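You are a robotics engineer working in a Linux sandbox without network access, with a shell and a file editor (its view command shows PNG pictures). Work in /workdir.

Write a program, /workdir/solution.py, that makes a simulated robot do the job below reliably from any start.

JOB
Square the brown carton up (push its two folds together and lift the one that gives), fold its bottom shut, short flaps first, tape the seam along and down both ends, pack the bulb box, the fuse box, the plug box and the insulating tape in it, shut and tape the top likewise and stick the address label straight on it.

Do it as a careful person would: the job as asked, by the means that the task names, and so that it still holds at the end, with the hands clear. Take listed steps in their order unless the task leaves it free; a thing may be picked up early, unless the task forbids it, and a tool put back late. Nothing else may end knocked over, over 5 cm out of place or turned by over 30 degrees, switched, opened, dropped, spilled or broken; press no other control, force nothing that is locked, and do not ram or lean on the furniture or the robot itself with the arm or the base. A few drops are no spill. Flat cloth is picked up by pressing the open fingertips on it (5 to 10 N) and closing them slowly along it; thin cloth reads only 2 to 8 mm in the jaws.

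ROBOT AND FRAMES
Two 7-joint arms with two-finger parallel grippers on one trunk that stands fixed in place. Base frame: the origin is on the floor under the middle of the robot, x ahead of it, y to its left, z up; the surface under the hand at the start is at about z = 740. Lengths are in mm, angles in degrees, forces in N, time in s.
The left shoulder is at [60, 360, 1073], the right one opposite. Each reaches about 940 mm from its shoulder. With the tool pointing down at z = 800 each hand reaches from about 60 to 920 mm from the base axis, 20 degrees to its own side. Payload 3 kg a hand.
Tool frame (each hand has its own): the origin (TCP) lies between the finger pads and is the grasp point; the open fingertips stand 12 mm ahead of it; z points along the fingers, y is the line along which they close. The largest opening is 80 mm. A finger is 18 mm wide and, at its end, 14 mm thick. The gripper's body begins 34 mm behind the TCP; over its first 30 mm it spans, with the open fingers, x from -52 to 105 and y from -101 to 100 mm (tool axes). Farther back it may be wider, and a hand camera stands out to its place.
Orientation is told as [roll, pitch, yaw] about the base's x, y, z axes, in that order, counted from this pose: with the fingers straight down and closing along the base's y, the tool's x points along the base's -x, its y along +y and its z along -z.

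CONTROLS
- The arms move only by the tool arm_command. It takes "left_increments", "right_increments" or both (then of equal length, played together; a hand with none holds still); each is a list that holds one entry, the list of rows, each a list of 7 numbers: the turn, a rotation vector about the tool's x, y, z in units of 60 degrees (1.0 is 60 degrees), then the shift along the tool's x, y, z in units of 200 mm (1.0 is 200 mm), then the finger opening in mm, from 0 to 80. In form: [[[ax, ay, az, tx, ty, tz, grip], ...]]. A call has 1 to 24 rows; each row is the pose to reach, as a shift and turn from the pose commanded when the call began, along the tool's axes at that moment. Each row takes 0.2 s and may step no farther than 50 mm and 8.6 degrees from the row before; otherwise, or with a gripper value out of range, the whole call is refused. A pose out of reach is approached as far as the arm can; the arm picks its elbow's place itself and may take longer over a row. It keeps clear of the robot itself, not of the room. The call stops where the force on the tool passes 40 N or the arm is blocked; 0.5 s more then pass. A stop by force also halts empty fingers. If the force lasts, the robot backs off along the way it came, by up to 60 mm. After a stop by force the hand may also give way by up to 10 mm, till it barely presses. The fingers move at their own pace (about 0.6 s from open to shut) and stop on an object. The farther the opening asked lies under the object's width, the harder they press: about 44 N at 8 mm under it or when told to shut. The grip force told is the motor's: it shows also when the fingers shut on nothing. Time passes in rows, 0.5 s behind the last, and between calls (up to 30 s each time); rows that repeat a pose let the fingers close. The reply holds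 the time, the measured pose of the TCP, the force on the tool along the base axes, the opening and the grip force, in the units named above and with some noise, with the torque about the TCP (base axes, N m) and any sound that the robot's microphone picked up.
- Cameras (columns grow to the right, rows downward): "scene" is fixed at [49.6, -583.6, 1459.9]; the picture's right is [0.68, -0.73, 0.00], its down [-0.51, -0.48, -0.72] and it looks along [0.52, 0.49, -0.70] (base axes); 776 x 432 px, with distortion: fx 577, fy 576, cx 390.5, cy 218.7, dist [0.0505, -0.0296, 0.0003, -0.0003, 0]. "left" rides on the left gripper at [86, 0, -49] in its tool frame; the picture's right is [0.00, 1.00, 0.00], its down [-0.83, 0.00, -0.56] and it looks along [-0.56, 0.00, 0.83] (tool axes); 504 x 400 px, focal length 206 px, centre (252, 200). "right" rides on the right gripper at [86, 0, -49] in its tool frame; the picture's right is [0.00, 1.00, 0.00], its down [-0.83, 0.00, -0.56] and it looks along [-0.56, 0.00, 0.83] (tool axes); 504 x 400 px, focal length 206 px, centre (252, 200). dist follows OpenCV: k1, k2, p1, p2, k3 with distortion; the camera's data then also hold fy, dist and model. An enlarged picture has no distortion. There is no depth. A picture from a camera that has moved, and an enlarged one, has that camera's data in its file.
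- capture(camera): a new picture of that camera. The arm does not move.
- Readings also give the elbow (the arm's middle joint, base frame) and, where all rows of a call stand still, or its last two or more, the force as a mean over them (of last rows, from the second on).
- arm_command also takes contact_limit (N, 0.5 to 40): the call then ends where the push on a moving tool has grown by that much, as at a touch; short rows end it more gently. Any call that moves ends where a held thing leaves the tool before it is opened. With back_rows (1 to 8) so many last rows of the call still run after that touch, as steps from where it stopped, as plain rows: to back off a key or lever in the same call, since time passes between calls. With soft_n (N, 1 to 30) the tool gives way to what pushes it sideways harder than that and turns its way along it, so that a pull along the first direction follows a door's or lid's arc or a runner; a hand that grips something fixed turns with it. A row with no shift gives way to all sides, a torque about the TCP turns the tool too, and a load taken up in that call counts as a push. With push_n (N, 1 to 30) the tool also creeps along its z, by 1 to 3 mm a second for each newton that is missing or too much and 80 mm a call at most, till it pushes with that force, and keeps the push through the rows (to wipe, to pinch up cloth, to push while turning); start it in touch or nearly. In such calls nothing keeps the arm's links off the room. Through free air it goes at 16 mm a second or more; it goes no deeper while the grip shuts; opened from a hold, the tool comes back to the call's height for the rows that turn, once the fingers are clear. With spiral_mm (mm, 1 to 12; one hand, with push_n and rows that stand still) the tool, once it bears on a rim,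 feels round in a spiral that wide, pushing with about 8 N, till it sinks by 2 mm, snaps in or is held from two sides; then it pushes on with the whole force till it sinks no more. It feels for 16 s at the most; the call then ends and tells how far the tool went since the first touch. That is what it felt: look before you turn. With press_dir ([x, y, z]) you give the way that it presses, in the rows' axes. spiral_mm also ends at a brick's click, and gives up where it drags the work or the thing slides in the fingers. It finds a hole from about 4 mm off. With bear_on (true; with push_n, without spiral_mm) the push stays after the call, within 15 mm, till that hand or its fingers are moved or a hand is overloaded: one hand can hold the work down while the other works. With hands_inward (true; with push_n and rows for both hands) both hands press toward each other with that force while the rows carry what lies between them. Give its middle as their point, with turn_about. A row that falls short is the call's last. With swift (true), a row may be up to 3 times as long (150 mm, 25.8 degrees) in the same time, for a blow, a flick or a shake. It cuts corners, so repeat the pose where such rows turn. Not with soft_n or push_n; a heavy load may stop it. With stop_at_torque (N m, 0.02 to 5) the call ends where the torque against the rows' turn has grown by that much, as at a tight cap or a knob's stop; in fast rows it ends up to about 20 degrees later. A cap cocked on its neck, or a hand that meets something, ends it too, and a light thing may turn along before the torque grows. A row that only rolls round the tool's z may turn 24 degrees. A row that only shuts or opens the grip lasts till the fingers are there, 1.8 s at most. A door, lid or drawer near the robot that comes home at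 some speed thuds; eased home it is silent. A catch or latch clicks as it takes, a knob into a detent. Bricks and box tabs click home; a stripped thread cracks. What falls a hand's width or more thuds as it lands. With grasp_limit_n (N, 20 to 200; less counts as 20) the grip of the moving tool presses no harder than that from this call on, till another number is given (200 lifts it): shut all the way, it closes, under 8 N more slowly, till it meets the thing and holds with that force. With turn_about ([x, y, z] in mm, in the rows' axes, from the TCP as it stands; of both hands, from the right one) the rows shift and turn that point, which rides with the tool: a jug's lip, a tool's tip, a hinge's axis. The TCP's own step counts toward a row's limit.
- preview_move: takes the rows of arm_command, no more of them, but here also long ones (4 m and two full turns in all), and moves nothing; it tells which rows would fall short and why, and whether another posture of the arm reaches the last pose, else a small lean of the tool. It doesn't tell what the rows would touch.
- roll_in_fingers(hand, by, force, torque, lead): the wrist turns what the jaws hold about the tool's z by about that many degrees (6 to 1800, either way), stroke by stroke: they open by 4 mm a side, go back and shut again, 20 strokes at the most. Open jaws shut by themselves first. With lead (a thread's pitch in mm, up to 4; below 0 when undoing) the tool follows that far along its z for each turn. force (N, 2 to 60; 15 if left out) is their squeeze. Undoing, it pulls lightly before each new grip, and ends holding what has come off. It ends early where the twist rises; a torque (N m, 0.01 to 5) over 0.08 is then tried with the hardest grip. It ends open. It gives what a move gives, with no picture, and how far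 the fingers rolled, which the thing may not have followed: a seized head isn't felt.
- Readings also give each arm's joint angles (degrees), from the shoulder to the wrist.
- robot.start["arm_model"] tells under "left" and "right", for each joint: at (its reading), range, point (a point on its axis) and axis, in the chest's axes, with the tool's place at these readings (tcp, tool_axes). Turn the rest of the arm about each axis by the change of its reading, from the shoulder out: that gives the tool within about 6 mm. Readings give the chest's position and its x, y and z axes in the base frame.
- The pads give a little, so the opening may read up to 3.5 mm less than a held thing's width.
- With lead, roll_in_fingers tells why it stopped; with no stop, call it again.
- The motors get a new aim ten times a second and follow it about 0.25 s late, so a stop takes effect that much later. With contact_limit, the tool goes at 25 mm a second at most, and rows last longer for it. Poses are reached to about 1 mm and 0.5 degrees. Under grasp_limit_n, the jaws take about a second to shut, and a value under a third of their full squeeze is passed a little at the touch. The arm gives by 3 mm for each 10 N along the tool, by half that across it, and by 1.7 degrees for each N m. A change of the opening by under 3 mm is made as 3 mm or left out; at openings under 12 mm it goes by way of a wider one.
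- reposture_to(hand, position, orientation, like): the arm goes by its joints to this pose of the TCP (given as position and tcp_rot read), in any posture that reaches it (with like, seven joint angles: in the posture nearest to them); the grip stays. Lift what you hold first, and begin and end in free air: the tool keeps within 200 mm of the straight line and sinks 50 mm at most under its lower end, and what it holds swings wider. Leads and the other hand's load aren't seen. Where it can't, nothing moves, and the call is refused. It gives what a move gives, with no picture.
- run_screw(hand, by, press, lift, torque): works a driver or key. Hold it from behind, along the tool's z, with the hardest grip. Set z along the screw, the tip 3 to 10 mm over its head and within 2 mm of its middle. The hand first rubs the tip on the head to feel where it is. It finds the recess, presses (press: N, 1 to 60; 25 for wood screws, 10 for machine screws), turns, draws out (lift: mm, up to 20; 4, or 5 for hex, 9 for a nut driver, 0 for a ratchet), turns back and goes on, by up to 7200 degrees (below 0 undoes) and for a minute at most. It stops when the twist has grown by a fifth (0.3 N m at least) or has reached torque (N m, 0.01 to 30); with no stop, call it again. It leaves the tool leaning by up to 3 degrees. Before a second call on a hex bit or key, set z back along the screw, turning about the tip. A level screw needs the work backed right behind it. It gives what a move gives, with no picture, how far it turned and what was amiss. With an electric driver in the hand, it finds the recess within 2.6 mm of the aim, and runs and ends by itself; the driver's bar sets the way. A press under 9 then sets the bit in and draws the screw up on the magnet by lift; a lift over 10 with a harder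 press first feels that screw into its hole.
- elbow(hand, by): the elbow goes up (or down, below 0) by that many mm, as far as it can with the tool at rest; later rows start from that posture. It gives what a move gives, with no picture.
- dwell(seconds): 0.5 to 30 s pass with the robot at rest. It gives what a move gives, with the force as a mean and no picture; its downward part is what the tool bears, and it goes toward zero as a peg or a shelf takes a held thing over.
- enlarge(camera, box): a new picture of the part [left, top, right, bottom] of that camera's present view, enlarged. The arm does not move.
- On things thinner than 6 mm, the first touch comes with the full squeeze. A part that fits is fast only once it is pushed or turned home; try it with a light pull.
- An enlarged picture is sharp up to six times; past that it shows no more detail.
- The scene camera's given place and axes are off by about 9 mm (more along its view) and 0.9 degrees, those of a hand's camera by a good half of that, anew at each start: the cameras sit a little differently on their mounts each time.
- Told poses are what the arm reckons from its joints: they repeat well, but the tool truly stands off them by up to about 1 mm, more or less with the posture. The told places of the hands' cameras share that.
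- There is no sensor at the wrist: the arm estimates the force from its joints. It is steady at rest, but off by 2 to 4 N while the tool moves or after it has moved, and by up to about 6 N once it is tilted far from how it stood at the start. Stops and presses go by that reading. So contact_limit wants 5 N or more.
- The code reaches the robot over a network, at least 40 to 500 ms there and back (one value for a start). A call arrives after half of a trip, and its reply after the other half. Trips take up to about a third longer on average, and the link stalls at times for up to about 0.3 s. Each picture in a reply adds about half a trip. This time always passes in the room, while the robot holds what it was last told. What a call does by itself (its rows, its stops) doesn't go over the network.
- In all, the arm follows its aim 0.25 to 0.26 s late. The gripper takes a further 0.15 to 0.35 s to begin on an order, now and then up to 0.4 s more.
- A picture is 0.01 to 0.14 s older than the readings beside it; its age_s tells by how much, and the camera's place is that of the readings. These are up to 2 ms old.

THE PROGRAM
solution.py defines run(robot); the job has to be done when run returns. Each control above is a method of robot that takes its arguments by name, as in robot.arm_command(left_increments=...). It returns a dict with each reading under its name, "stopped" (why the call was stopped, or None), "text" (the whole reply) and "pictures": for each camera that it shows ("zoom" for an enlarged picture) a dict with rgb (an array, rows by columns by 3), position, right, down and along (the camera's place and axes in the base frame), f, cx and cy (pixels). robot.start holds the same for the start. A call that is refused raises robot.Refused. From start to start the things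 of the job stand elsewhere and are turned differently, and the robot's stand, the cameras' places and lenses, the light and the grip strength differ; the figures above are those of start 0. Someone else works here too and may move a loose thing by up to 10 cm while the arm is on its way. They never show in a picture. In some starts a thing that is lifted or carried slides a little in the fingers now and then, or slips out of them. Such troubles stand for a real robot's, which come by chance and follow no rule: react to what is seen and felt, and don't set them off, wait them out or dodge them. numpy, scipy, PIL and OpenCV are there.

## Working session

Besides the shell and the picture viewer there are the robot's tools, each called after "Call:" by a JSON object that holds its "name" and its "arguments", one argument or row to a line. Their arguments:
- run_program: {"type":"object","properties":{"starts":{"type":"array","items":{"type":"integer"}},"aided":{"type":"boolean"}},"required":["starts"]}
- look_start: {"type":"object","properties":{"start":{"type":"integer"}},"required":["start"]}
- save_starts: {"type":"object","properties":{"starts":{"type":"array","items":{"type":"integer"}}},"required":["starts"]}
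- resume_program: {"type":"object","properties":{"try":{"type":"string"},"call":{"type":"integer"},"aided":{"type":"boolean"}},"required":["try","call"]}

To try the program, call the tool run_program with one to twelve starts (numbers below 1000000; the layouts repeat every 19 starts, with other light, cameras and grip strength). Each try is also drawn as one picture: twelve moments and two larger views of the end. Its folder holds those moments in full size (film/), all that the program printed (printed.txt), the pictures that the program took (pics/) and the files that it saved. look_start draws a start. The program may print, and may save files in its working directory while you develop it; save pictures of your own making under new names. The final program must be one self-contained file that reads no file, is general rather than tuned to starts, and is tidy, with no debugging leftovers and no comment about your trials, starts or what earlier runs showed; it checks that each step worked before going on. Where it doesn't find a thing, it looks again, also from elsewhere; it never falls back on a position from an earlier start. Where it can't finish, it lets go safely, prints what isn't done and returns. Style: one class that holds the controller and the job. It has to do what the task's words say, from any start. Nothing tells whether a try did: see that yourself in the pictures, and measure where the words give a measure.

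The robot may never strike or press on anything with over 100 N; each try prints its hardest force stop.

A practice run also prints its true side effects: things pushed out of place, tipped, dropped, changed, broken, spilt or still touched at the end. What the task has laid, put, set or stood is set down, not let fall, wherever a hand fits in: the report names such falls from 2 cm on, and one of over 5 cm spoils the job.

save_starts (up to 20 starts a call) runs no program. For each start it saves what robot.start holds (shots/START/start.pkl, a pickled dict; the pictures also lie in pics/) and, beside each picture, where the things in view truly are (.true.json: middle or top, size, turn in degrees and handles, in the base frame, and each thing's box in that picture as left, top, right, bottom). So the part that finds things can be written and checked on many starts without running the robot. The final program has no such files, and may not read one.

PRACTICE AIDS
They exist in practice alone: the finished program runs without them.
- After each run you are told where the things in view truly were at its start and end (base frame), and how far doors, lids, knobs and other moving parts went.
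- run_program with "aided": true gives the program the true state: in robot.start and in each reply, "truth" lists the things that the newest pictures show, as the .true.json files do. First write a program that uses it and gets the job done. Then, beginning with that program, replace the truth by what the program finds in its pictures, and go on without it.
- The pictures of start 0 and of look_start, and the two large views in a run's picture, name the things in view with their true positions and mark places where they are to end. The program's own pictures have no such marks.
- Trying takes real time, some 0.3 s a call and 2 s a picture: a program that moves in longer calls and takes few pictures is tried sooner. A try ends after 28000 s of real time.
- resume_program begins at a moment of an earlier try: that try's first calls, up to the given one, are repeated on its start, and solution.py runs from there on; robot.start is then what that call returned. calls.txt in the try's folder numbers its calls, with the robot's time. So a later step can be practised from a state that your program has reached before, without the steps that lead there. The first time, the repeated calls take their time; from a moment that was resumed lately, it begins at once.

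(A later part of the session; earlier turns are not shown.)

View /workdir/v/a.png

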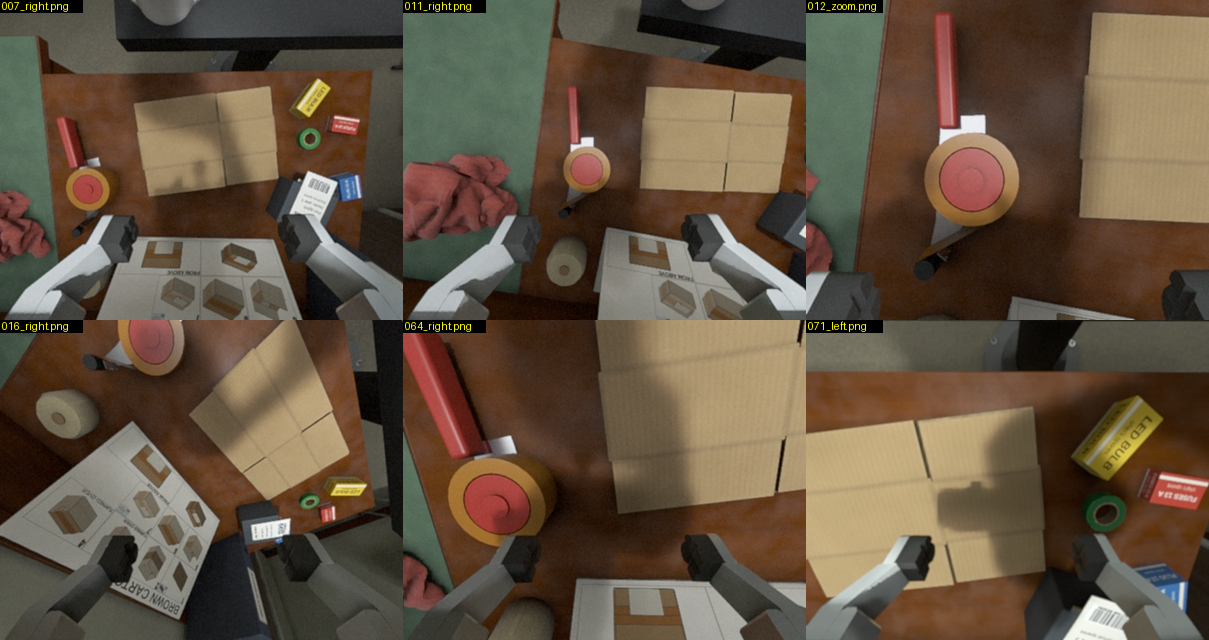

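```bash
cd /workdir; wc -l src/*.py; cat src/a_head.py; cat src/b_motion.py
```

```text
  280 src/a_head.py
  293 src/b_motion.py
  201 src/c2_find.py
  216 src/c_vision.py
  596 src/d_job.py
  100 src/dev.py
 1686 total
"""Erects a flat carton, packs it, tapes it and labels it, with two arms.

Lengths are in mm, angles in degrees.  A pose is (position, axes, finger opening).  A place is
(x, y, yaw) on the table.  A solid is (centre, axes, half sizes, colour, number of sides).
"""
import itertools

import cv2
import numpy as np
from scipy.spatial.transform import Rotation

TABLE = 740.0
AHEAD, LEFT, UP = np.eye(3)
ORIGIN = np.zeros(3)
FINGERS_DOWN = np.diag([-1.0, 1.0, -1.0])
HANDS = ('left', 'right')
SIDE = {'left': 1, 'right': -1}

# The hand camera in the tool frame: its place, and its right, down and along as columns.
CAMERA_AT = np.array([86.0, 0.0, -49.0])
CAMERA_AXES = np.array([[0.0, -0.8269, -0.5623], [1.0, 0.0, 0.0], [0.0, -0.5623, 0.8269]])

# Mean and spread of log(red / green) and log(blue / green).
COLOURS = {
    'kraft': (0.21, -0.40, 0.11, 0.14), 'wood': (0.60, -0.60, 0.14, 0.35),
    'white': (0.01, -0.07, 0.08, 0.08), 'slate': (-0.12, 0.10, 0.14, 0.16),
    'yellow': (0.15, -1.05, 0.12, 0.35), 'red': (0.88, -0.15, 0.35, 0.13),
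    'blue': (-0.45, 0.40, 0.22, 0.18), 'green': (-0.62, -0.60, 0.30, 0.25),
    'orange': (0.43, -0.85, 0.10, 0.25),
}

# The carton: inner half sizes, card thickness, half heights of the walls, lengths of the flaps.
HALF_LENGTH, HALF_WIDTH, CARD = 110.0, 75.0, 3.5
LONG_WALL, SHORT_WALL, LONG_FLAP, SHORT_FLAP = 50.5, 46.5, 75.0, 77.0
MIDDLE_LEVEL = {'lying': TABLE + HALF_WIDTH + CARD, 'inverted': TABLE + LONG_WALL + LONG_FLAP,
                'on end': TABLE + HALF_LENGTH + CARD, 'upright': TABLE + LONG_WALL + CARD / 2}

# Size and colour of what is packed.
GOODS = {
    'bulb box': ((85, 40, 40), 'yellow'), 'fuse box': ((66, 42, 24), 'red'),
    'plug box': ((60, 52, 40), 'blue'), 'insulating tape': ((54, 54, 19), 'green'),
}
# Where each goes in the carton: how far left of its middle, on what, and how long it may lie across.
SLOTS = {'bulb box': (-29, None, 85), 'fuse box': (-32, 'bulb box', 66),
         'plug box': (45, None, 54), 'insulating tape': (42, 'plug box', 54)}
LABEL_LEVEL = TABLE + 75

# The held tape gun in the tool frame: its roller, and spheres (x, y, z, radius) that fill it.
ROLLER, ROLLER_RADIUS = np.array([-194.2, -36.5, 0.0]), 12.0
GUN_SPHERES = np.array([(-91, 27, 0, 56), (-160, -15, 0, 28), (-188, -32, 0, 20), (40, 0, 0, 18), (85, 0, 0, 18)])

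# A comfortable posture, the spread of the postures that are tried, and where an idle hand waits.
EASY_POSTURE = np.array([0.0, -10, 0, 125, 0, 65, -20])
POSTURE_SPREAD = np.array([45.0, 30, 45, 15, 85, 30, 70])
PARKED = {hand: (np.array([330.0, 560 * SIDE[hand], 1130]), FINGERS_DOWN, 80) for hand in HANDS}
NO_LOAD = np.zeros((0, 4))
NO_GO = 100


def vec(*values):
    return np.array(values, float)


def unit(v):
    return v / np.linalg.norm(v)


def sin(deg):
    return np.sin(np.radians(deg))


def cos(deg):
    return np.cos(np.radians(deg))


def wrap(deg, period=360):
    return (deg + period / 2) % period - period / 2


def heading(deg):
    return vec(cos(deg), sin(deg), 0)


def about(axis, deg):
    return Rotation.from_rotvec(np.radians(deg) * np.asarray(axis, float)).as_matrix()


def yawed(deg):
    return np.array([[cos(deg), -sin(deg), 0], [sin(deg), cos(deg), 0], [0, 0, 1]])


def axes_from(z, y):
    return np.column_stack([np.cross(y, z), y, z])


def roll_pitch_yaw(turn):
    yaw = np.degrees(np.arctan2(turn[1, 0], turn[0, 0]))
    rest = yawed(-yaw) @ turn
    return np.r_[np.degrees(np.arctan2((-rest[1, 2], -rest[2, 0]), (rest[1, 1], rest[0, 0]))), yaw]


def angle_between(first, second):
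    return np.degrees(np.arccos(np.clip((np.sum(first * second) - 1) / 2, -1, 1)))


def solid(centre, half, axes=np.eye(3), colour=None, sides=4):
    return vec(*centre), axes, vec(*half), colour, sides


def moved(solids, origin, axes):
    return [(origin + axes @ c, axes @ a, *rest) for c, a, *rest in solids]


def placed(solids, place):
    return moved(solids, vec(place[0], place[1], TABLE), yawed(place[2]))


def stacked(solids):
    return (np.array([s[i] for s in solids]) for i in range(3))


def carton_shape(stance, skew=0.0, flaps=(0, 0, 0, 0)):
    """The carton's panels over the origin.  The flaps (long, short, long, short) are the upper
    ones, as angles from open toward shut.  Its length runs along x unless it stands on end."""
    width = HALF_WIDTH * vec(sin(skew), cos(skew), 0)
    length = vec(HALF_LENGTH, 0, 0)
    corners = [-length - width, length - width, length + width, width - length]
    lower = 90 if stance in ('on end', 'upright') else 0
    panels = []
    for i in range(4):
        start, end = corners[i], corners[(i + 1) % 4]
        along, half = unit(end - start), np.linalg.norm(end - start) / 2
        inward = np.cross(UP, along)
        middle = (start + end) / 2 - inward * CARD / 2
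        hinge, flap = (SHORT_WALL, SHORT_FLAP) if i % 2 else (LONG_WALL, LONG_FLAP)
        panels.append(solid(middle, (half, CARD / 2, hinge), axes_from(UP, inward), 'kraft'))
        for way, angle in ((1, flaps[i]), (-1, lower)):
            tip = way * UP * cos(angle) + inward * sin(angle)
            panels.append(solid(middle + way * hinge * UP + tip * flap / 2, (half - 2, CARD / 2, flap / 2),
                                axes_from(tip, np.cross(tip, along)), 'kraft'))
    if stance == 'lying':
        return moved(panels, UP * (width[1] + CARD), about(AHEAD, 90))
    return moved(panels, UP * (MIDDLE_LEVEL[stance] - TABLE), about(LEFT, -90 if stance == 'on end' else 0))


def goods_shape(name, size):
    return [solid(UP * size[2] / 2, vec(*size) / 2, colour=GOODS[name][1], sides=24 if 'tape' in name else 4)]


def gun_shape():
    """The tape gun on its side, from the spot where its handle is gripped: handle, roll, hub, nose."""
    return [solid((-33, 0, 29), (64, 8, 16), colour='red'),
            solid((91, 27, 26), (54, 54, 26), colour='orange', sides=24),
            solid((91, 27, 52.3), (38, 38, 0.2), colour='red', sides=24),
            solid((175, -22, 29), (34, 24, 29))]


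def label_shape():
    """The label, its length along x, and the feeder under it."""
    return [solid((0, 0, LABEL_LEVEL - TABLE), (57, 38, 0.2), colour='white'),
            solid((26, 0, 37), (59, 60, 37))]


def leaflet_shape():
    """The standing leaflet, from the middle of its foot; it leans toward x."""
    lean = about(LEFT, 28.5)
    return [solid(lean @ vec(1, 0, 151), (1, 210.5, 151), lean, 'white')]


def prism(sides):
    """Corners, and normals of the side faces, of a prism of half size one."""
    turns = np.arange(sides) * 360 / sides
    radius = 2 ** 0.5 if sides == 4 else 1
    corners = radius * np.column_stack([cos(turns - 180 / sides), sin(turns - 180 / sides)])
    return corners, np.column_stack([cos(turns), sin(turns)])


def ray_depths(eye, points, solids):
    """Where the ray to each point enters each solid, as a share of the way; inf where it misses."""
    centres, axes, halves = stacked(solids)
    halves = halves * np.array([[1, 1, 1] if s[4] == 4 else [0.85, 0.85, 1] for s in solids])
    origin = np.einsum('sji,sj->si', axes, eye - centres)
    way = np.einsum('sji,nj->nsi', axes, points - eye) + 1e-9
    one, two = (-halves - origin) / way, (halves - origin) / way
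    enter, leave = np.minimum(one, two).max(-1), np.maximum(one, two).min(-1)
    return np.where((enter < leave) & (leave > 0), enter, np.inf)


def gaps(points, solids):
    """Distance of each point from the nearest solid."""
    least = np.full(points.shape[:-1], np.inf)
    for centre, axes, half, _, sides in solids:
        local = (points - centre) @ axes
        out = np.abs(local) - half
        if sides > 4:
            out = np.stack([np.hypot(local[..., 0], local[..., 1]) - half[0], out[..., 2]], -1)
        outside = np.maximum(out, 0)
        least = np.minimum(least, np.sqrt((outside * outside).sum(-1)) + np.minimum(out.max(-1), 0))
    return least


def corners_of(solids):
    signs = np.array(list(itertools.product((-1, 1), repeat=3)))
    return np.vstack([centre + signs * half @ axes.T for centre, axes, half, _, _ in solids])


def hand_spheres(opening):
    """Spheres (x, y, z, radius) that fill the hand, its camera and its wrist, in the tool frame."""
    spheres = [(-42, 0, -62, 22), (92, 0, -66, 21), (55, 0, -82, 10), (0, 0, -130, 48), (0, 0, -185, 52),
               (0, 0, -240, 52)]
    spheres += [(0, y, z, 21) for y in np.linspace(-84, 84, 7) for z in (-55, -82)]
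    for k in (-1, 1):
        spheres += [(0, k * (opening / 2 + 5), 3, 10), (0, k * (opening / 2 + 14), -22, 12),
                    (0, k * 92, -46, 15), (0, k * 70, -130, 26)]
    return np.array(spheres)


def hand_points(opening):
    """Points on the edges of the hand's body, its block, its camera and its fingers, in the tool frame."""
    boxes = [((-20, -104, -100), (20, 104, -34)), ((-55, -17, -80), (-31, 17, -44)), ((74, -14, -82), (111, 14, -49)),
             ((-44, -30, -200), (44, 30, -110))]
    for k in (-1, 1):
        boxes += [((-9, k * opening / 2, -8), (9, k * (opening / 2 + 13), 12)),
                  ((-10, k * opening / 2, -34), (10, k * (opening / 2 + 24), -22))]
    return np.array([point for low, high in boxes for point in itertools.product(
        *(np.linspace(a, b, int(abs(b - a) / 25) + 2) for a, b in zip(low, high)))])


def penalty(value, good, bad):
    """Nothing while a value is on the good side, 10 at the bad mark, and very much beyond that."""
    share = np.maximum((good - value) / (good - bad), 0)
    return 10 * np.minimum(share, 3) ** 2 + 100 * (share > 1)


def rows_between(start, leg, step, turn):
    """Steps of the hands from their poses through those of a leg, all hands in time."""
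    paths = {hand: leg[hand] for hand in HANDS if hand in leg}
    rows, last = {hand: [] for hand in paths}, dict(start)
    for i in range(max(len(path) for path in paths.values())):
        goals = {hand: path[min(i, len(path) - 1)] for hand, path in paths.items()}
        count = int(max(max(np.linalg.norm(goal[0] - last[hand][0]) / step,
                            angle_between(goal[1], last[hand][1]) / turn) for hand, goal in goals.items()) + 0.999)
        for hand, (position, axes, opening) in goals.items():
            swing = Rotation.from_matrix(last[hand][1].T @ axes).as_rotvec()
            rows[hand] += [(last[hand][0] + share * (position - last[hand][0]),
                            last[hand][1] @ Rotation.from_rotvec(share * swing).as_matrix(), opening)
                           for share in np.linspace(0, 1, max(count, 1) + 1)[1:]]
        last.update(goals)
    return rows


def at_place(legs, place):
    """Legs that were laid out round the origin, for a place."""
    shift, axes = vec(place[0], place[1], 0), yawed(place[2])
    return [{key: [(shift + axes @ p, axes @ a, o) for p, a, o in value] if key in HANDS else value
             for key, value in leg.items()} for leg in legs]


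def touching(point, axes, spot, opening):
    """The pose that brings a spot of the tool frame to a point."""
    return point - axes @ spot, axes, opening


def shifted(pose, shift, opening=None):
    return pose[0] + shift, pose[1], pose[2] if opening is None else opening


def leaning(hand, lean):
    """Fingers down and closing along y, with the hand leaning out to its own side."""
    return about(AHEAD, -SIDE[hand] * lean) @ FINGERS_DOWN


def both(pose_of, rows, **pace):
    """A leg in which both hands go through pose_of(hand, *row)."""
    return dict({hand: [pose_of(hand, *row) for row in rows] for hand in HANDS}, **pace)


class Packer:
    """The controller of both arms and their cameras, and the job."""

    def __init__(self, robot):
        self.robot = robot
        self.now = robot.start
        self.rng = np.random.default_rng(1)
        self.chains = {hand: self.chain_of(robot.start, hand) for hand in HANDS}
        self.aim = {hand: (*self.pose(hand), min(self.opening(hand), 80)) for hand in HANDS}
        self.loads = {hand: NO_LOAD for hand in HANDS}
        self.mounts = {hand: np.zeros(6) for hand in HANDS}
        self.lens = {hand: {key: robot.start['pictures'][hand][key] for key in ('f', 'cx', 'cy')} for hand in HANDS}
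        self.things = {}
        self.places = {}
        self.sizes = {name: size for name, (size, _) in GOODS.items()}
        self.desk = None
        self.stance, self.skew, self.flaps = 'lying', 88.0, np.zeros(4)

    # ------------------------------------------------------------------ moving

    def pose(self, hand):
        turn = Rotation.from_euler('xyz', self.now[hand + '_tcp_rot'], degrees=True)
        return vec(*self.now[hand + '_position']), turn.as_matrix() @ FINGERS_DOWN

    def angles(self, hand):
        return vec(*self.now[hand + '_joint angles'])

    def opening(self, hand):
        return self.now[hand + '_gripper_width']

    def move(self, step=30, turn=7, hold=0, wait=0, options=None, **paths):
        """Runs one leg: the hands through their poses, then rows at rest.  False if it was cut short."""
        rows = {hand: path + path[-1:] * hold for hand, path in rows_between(self.aim, paths, step, turn).items()}
        for first in range(0, max(len(path) for path in rows.values()), 24):
            arguments = dict(options or {})
            for hand, path in rows.items():
                origin, frame, _ = self.aim[hand]
                arguments[hand + '_increments'] = [[
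                    [*(np.degrees(Rotation.from_matrix(frame.T @ axes).as_rotvec()) / 60).tolist(),
                     *((position - origin) @ frame / 200).tolist(), float(opening)]
                    for position, axes, opening in path[first:first + 24]]]
            self.now = self.robot.arm_command(**arguments)
            cut = self.now['stopped'] or 'out of reach' in self.now['text']
            for hand, path in rows.items():
                last = path[first:first + 24][-1]
                self.aim[hand] = (*self.pose(hand), last[2]) if cut else last
            if cut:
                return False
        if wait:
            self.now = self.robot.dwell(seconds=wait)
        return True

    def play(self, legs):
        for leg in legs:
            if not self.move(**leg):
                raise RuntimeError('a move was stopped: ' + (self.now['stopped'] or 'out of reach'))

    def reposture(self, hand, angles, pose=None):
        position, axes = pose[:2] if pose else (part[0] for part in self.forward(hand, angles[None])[:2])
        turn = roll_pitch_yaw(axes @ FINGERS_DOWN)
        self.now = self.robot.reposture_to(hand=hand, position=position.tolist(), orientation=turn.tolist(),
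                                           like=angles.tolist())
        if self.now['stopped']:
            self.aim[hand] = (*self.pose(hand), self.aim[hand][2])
            raise RuntimeError('a move was stopped: ' + self.now['stopped'])
        self.aim[hand] = (position, axes, self.aim[hand][2])

    def stage(self, legs, rated=None, but=('carton',)):
        """Brings the hands to the first poses of the legs, in postures from which they can run them
        (or the rated legs), clear of all things but the named ones.  An idle hand is parked."""
        postures = {}
        if legs:
            (cost,), (postures,) = self.rate(rated or legs, [ORIGIN], 150, True, but)
            if cost >= NO_GO:
                raise RuntimeError('no posture of the arms fits')
        firsts = {hand: next((leg[hand][0] for leg in legs if hand in leg), PARKED[hand]) for hand in HANDS}
        goals = {hand: postures[hand] if hand in postures else self.parked(hand) for hand in HANDS}
        for attempt in range(4):
            try:
                for hand, route in self.routes(goals, attempt):
                    for angles in route:
                        last = np.allclose(angles, goals[hand])
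                        if np.abs(angles - self.angles(hand)).max() > 4 or (last and hand in postures):
                            self.reposture(hand, angles, firsts[hand] if last else None)
                return
            except self.robot.Refused:
                continue
        raise RuntimeError('no free way for the arms')

    def routes(self, goals, caution):
        """Routes for both arms, one after the other; with caution, by way of a parked arm and of detours."""
        start = {hand: self.angles(hand) for hand in HANDS}

        def gap(hand, angles, other):
            return self.gap_between(self.arm_spheres(hand, angles), self.arm_spheres(HANDS[hand == 'left'], other))

        needed = min(60, gap('left', goals['left'], goals['right']) - 5)
        plans = [[(first, start[first], goals[first], start[second]), (second, start[second], goals[second], goals[first])]
                 for first, second in (HANDS, HANDS[::-1]) if not caution]
        for first, second in (HANDS, HANDS[::-1])[::-1 if caution % 2 else 1]:
            aside = self.parked(first)
            plans.append([(first, start[first], aside, start[second]), (second, start[second], goals[second], aside),
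                          (first, aside, goals[first], goals[second])])
        for plan in plans:
            if all(gap(hand, goal, other) > needed for hand, _, goal, other in plan):
                routes = [(move[0], self.route(*move, caution > 1)) for move in plan]
                if all(route for _, route in routes):
                    return routes
        raise RuntimeError('no free way for the arms')

    def perform(self, legs, but=('carton',)):
        self.stage(legs, None, but)
        self.play(legs)

    # ------------------------------------------------------------------ planning

    @staticmethod
    def chain_of(start, hand):
        model, chest, origin = start['arm_model'][hand], np.array(start['chest axes']), vec(*start['chest position'])
        axes = np.array([unit(axis @ chest) for axis in np.array(model['axis'])])
        crosses = np.array([np.cross(np.eye(3), axis) for axis in axes])
        return {'at': vec(*model['at']), 'axes': axes, 'points': origin + np.array(model['point']) @ chest,
                'crosses': crosses, 'squares': crosses @ crosses, 'range': np.array(model['range']).T,
                'tcp': origin + vec(*model['tcp']) @ chest, 'tool': (np.array(model['tool_axes']) @ chest).T}

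    def forward(self, hand, angles):
        """For many postures: the tool's position and axes, and each joint's axis and a point on it."""
        chain = self.chains[hand]
        change = (angles - chain['at'])[..., None, None]
        turns = np.eye(3) + sin(change) * chain['crosses'] + (1 - cos(change)) * chain['squares']
        turn, shift = np.tile(np.eye(3), (len(angles), 1, 1)), 0
        axes, points = [], []
        for i in range(7):
            axes.append(turn @ chain['axes'][i])
            points.append(turn @ chain['points'][i] + shift)
            turn = turn @ turns[:, i]
            shift = points[-1] - turn @ chain['points'][i]
        return turn @ chain['tcp'] + shift, turn @ chain['tool'], np.stack(axes, 1), np.stack(points, 1)

    def toward(self, hand, angles, positions, frames):
        """One least-change step of many postures toward their poses, and how far off they were."""
        tcp, tool, axes, points = self.forward(hand, angles)
        turn = frames @ tool.transpose(0, 2, 1)
        swing = (turn[:, [2, 0, 1], [1, 2, 0]] - turn[:, [1, 2, 0], [2, 0, 1]]) / 2
        size = np.linalg.norm(swing, axis=1, keepdims=True) + 1e-9
        swing *= np.arctan2(size, (np.trace(turn, axis1=1, axis2=2)[:, None] - 1) / 2) / size
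        error = np.hstack([(positions - tcp) / 300, swing])
        slopes = np.concatenate([np.cross(axes, tcp[:, None] - points) / 300, axes], 2)
        change = (slopes @ np.linalg.solve(slopes.transpose(0, 2, 1) @ slopes + 1e-4 * np.eye(6), error[..., None]))
        change = np.degrees(change[..., 0])
        change /= np.maximum(np.abs(change).max(1, keepdims=True) / 30, 1)
        return angles + change, 300 * np.linalg.norm(error, axis=1)

    def arm_spheres(self, hand, angles):
        """Centres and radii of spheres that fill the forearm (4), the upper arm and base (5) and the hand."""
        tcp, tool, _, joints = self.forward(hand, angles.reshape(-1, 7))
        shoulder, bend, elbow, wrist = (joints[:, i] for i in (0, 2, 3, 5))
        links = [wrist + share * (elbow - wrist) for share in (0, 0.3, 0.65, 1)]
        links += [bend, (shoulder + bend) / 2, shoulder, shoulder - 120 * UP, shoulder - 240 * UP]
        spheres = np.vstack([hand_spheres(60), self.loads[hand]])
        centres = np.concatenate([np.stack(links, 1), tcp[:, None] + spheres[:, :3] @ tool.transpose(0, 2, 1)], 1)
        return centres.reshape(angles.shape[:-1] + (-1, 3)), np.r_[64, 58, 60, 68, [72] * 5, spheres[:, 3]]

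    @staticmethod
    def gap_between(one, other):
        """Least gap between two sets of spheres, each (centres, radii)."""
        squares = ((one[0] ** 2).sum(-1)[..., None] + (other[0] ** 2).sum(-1)[..., None, :]
                   - 2 * one[0] @ np.swapaxes(other[0], -1, -2))
        return (np.sqrt(np.maximum(squares, 0)) - one[1][:, None] - other[1]).min((-1, -2))

    def obstacles(self, *but):
        return [part for name, solids in self.things.items() if name not in but for part in solids]

    def postures_for(self, hand, positions, frames, tries, but):
        """Postures from which the arm follows each of many paths.  Gives for each its path's number,
        its cost, and the joint angles on the way."""
        low, high = self.chains[hand]['range']
        seeds = EASY_POSTURE + POSTURE_SPREAD * np.random.default_rng(2).normal(size=(tries, 7))
        seeds[:2] = self.angles(hand), EASY_POSTURE
        owners = np.repeat(np.arange(positions.shape[1]), tries)
        angles = np.tile(seeds, (positions.shape[1], 1))
        for _ in range(16):
            angles, off = self.toward(hand, np.clip(angles, low + 8, high - 8), positions[0, owners], frames[0, owners])
        found = np.flatnonzero(off < 2)
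        found = found[np.unique(np.column_stack([owners, angles // 12])[found], axis=0, return_index=True)[1]]
        owners, way, worst = owners[found], [angles[found]], np.zeros(len(found))
        for position, frame in zip(positions[1:], frames[1:]):
            angles, _ = self.toward(hand, way[-1], position[owners], frame[owners])
            angles, off = self.toward(hand, angles, position[owners], frame[owners])
            way.append(angles)
            worst = np.maximum(worst, off)
        way = np.array(way)
        costs = (penalty(np.minimum(way - low - vec(0, 0, 0, 12, 0, 0, 0), high - way).min((0, 2)), 18, 2)
                 + penalty(np.abs(np.diff(way, axis=0, prepend=way[:1])).max((0, 2)), 20, 40) + NO_GO * (worst > 20)
                 + 0.15 * (((way - EASY_POSTURE) / POSTURE_SPREAD) ** 2).mean(0).sum(1))
        fit = costs < NO_GO
        owners, costs, way = owners[fit], costs[fit], way[:, fit]
        if len(owners):
            centres, radii = self.arm_spheres(hand, way[::2])
            room = np.minimum(gaps(centres[:, :, :5], self.obstacles(*but)), centres[:, :, :5, 2] - TABLE) - radii[:5]
            own = self.gap_between((centres[:, :, 4:9], radii[4:9]), (centres[:, :, 9:], radii[9:]))
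            costs += penalty(room.min((0, 2)), 45, 5) + penalty(own.min(0), 70, 25)
        return owners, costs, way

    def rate(self, legs, places, tries=16, from_here=False, but=('carton',)):
        """What it costs to run the legs at each of the places, and the best postures to begin from."""
        rows = {hand: [next(leg[hand][0] for leg in legs if hand in leg)]
                for hand in HANDS if any(hand in leg for leg in legs)}
        for leg in legs:
            start = {hand: path[-1] for hand, path in rows.items()}
            steps = rows_between(start, {hand: leg.get(hand, [start[hand]]) for hand in rows}, 15, 4)
            count = len(next(iter(steps.values())))
            for i in range(count):
                apart = max(max(np.linalg.norm(steps[hand][i][0] - path[-1][0]) / 45,
                                angle_between(steps[hand][i][1], path[-1][1]) / 10) for hand, path in rows.items())
                if apart > (1 if i < count - 1 else 0.2):
                    for hand, path in rows.items():
                        path.append(steps[hand][i])
        turns = np.array([yawed(place[2]) for place in places])
        costs, paths = np.zeros(len(places)), {}
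        for hand, path in rows.items():
            positions = np.array([turns @ pose[0] for pose in path]) + np.asarray(places) * (1, 1, 0)
            paths[hand] = positions, np.array([turns @ pose[1] for pose in path])
            room = np.inf
            for position, frame, pose in zip(*paths[hand], path):
                spheres = np.vstack([hand_spheres(pose[2]), self.loads[hand]])
                centres = position[:, None] + spheres[:, :3] @ frame.transpose(0, 2, 1)
                room = np.minimum(room, (gaps(centres, self.obstacles(*but)) - spheres[:, 3]).min(1))
            costs += penalty(room, 25, 1)
        if len(rows) == 2:
            spheres = hand_spheres(80)
            left, right = (np.array([p + spheres[:, :3] @ a.T for p, a, _ in rows[hand]]) for hand in HANDS)
            costs += penalty(self.gap_between((left, spheres[:, 3]), (right, spheres[:, 3])).min(), 20, 0)
        clear = np.flatnonzero(costs < NO_GO)
        best = [None] * len(places)
        if not len(clear):
            return costs, best
        choices = {hand: self.postures_for(hand, p[:, clear], f[:, clear], tries, but) for hand, (p, f) in paths.items()}
        for number, index in enumerate(clear):
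            options = {}
            for hand, (owners, cost, way) in choices.items():
                mine = np.flatnonzero(owners == number)
                cost = cost[mine] + from_here * 0.01 * np.abs(way[0, mine] - self.angles(hand)).max(1)
                order = cost.argsort()[:12 if from_here else 4]
                options[hand] = cost[order], way[:, mine[order]]
            if min(len(cost) for cost, _ in options.values()) == 0:
                costs[index] += 3 * NO_GO
                continue
            total = next(iter(options.values()))[0]
            if len(options) == 2:
                (left, radii), (right, sizes) = (self.arm_spheres(hand, options[hand][1][::2]) for hand in HANDS)
                left, right = left[:, :, None], right[:, None]
                gap = np.minimum(self.gap_between((left[..., :9, :], radii[:9]), (right, sizes)),
                                 self.gap_between((left, radii), (right[..., :9, :], sizes[:9]))).min(0)
                total = options['left'][0][:, None] + options['right'][0] + penalty(gap, 90, 35)
            picks = np.unravel_index(total.argmin(), total.shape)
            costs[index] += total.min()
            best[index] = {hand: options[hand][1][0, pick] for hand, pick in zip(options, picks)}
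        return costs, best

    def parked(self, hand):
        angles = EASY_POSTURE[None]
        for _ in range(12):
            angles, _ = self.toward(hand, angles, PARKED[hand][0][None], PARKED[hand][1][None])
        return angles[0]

    def route(self, hand, start, goal, other, detour):
        """Postures, a short way apart, that lead to the goal clear of everything; None if there are none."""
        other = self.arm_spheres(HANDS[hand == 'left'], other)
        low, high = self.chains[hand]['range']

        def room(angles):
            centres, radii = self.arm_spheres(hand, angles)
            own = self.gap_between((centres[..., 4:9, :], radii[4:9]), (centres[..., 9:, :], radii[9:]))
            apart = self.gap_between((centres, radii), other)
            centres, radii = np.delete(centres, np.s_[5:9], -2), np.delete(radii, np.s_[5:9])
            free = np.minimum(gaps(centres, self.obstacles()), centres[..., 2] - TABLE - 20) - radii
            return np.stack([free.min(-1), own - 25, apart - 25], -1)

        needed = np.minimum(room(np.array([start, goal])).min(0) - 3, 35)
        vias = ((start + goal) / 2)[None]
        for spread in (0, 15, 30, 45)[detour:]:
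            if spread:
                middles = np.where(self.rng.random((120, 1)) < 0.7, (start + goal) / 2, self.parked(hand))
                vias = np.clip(middles + spread * self.rng.normal(size=(120, 7)), low + 12, high - 12)
            shares = np.linspace(0, 1, 14)[:, None, None]
            ways = np.concatenate([start + shares * (vias - start), vias + shares * (goal - vias)])
            lengths = np.linalg.norm(vias - start, axis=1) + np.linalg.norm(goal - vias, axis=1)
            lengths[(room(ways) < needed).any((0, 2))] = np.inf
            if np.isfinite(lengths.min()):
                stops = [start, vias[lengths.argmin()], goal] if spread else [start, goal]
                stride = 25 if len(self.loads[hand]) else 45
                return [angles for one, two in zip(stops, stops[1:])
                        for angles in np.linspace(one, two, int(np.abs(two - one).max() / stride) + 2)[1:]]
        return None
```

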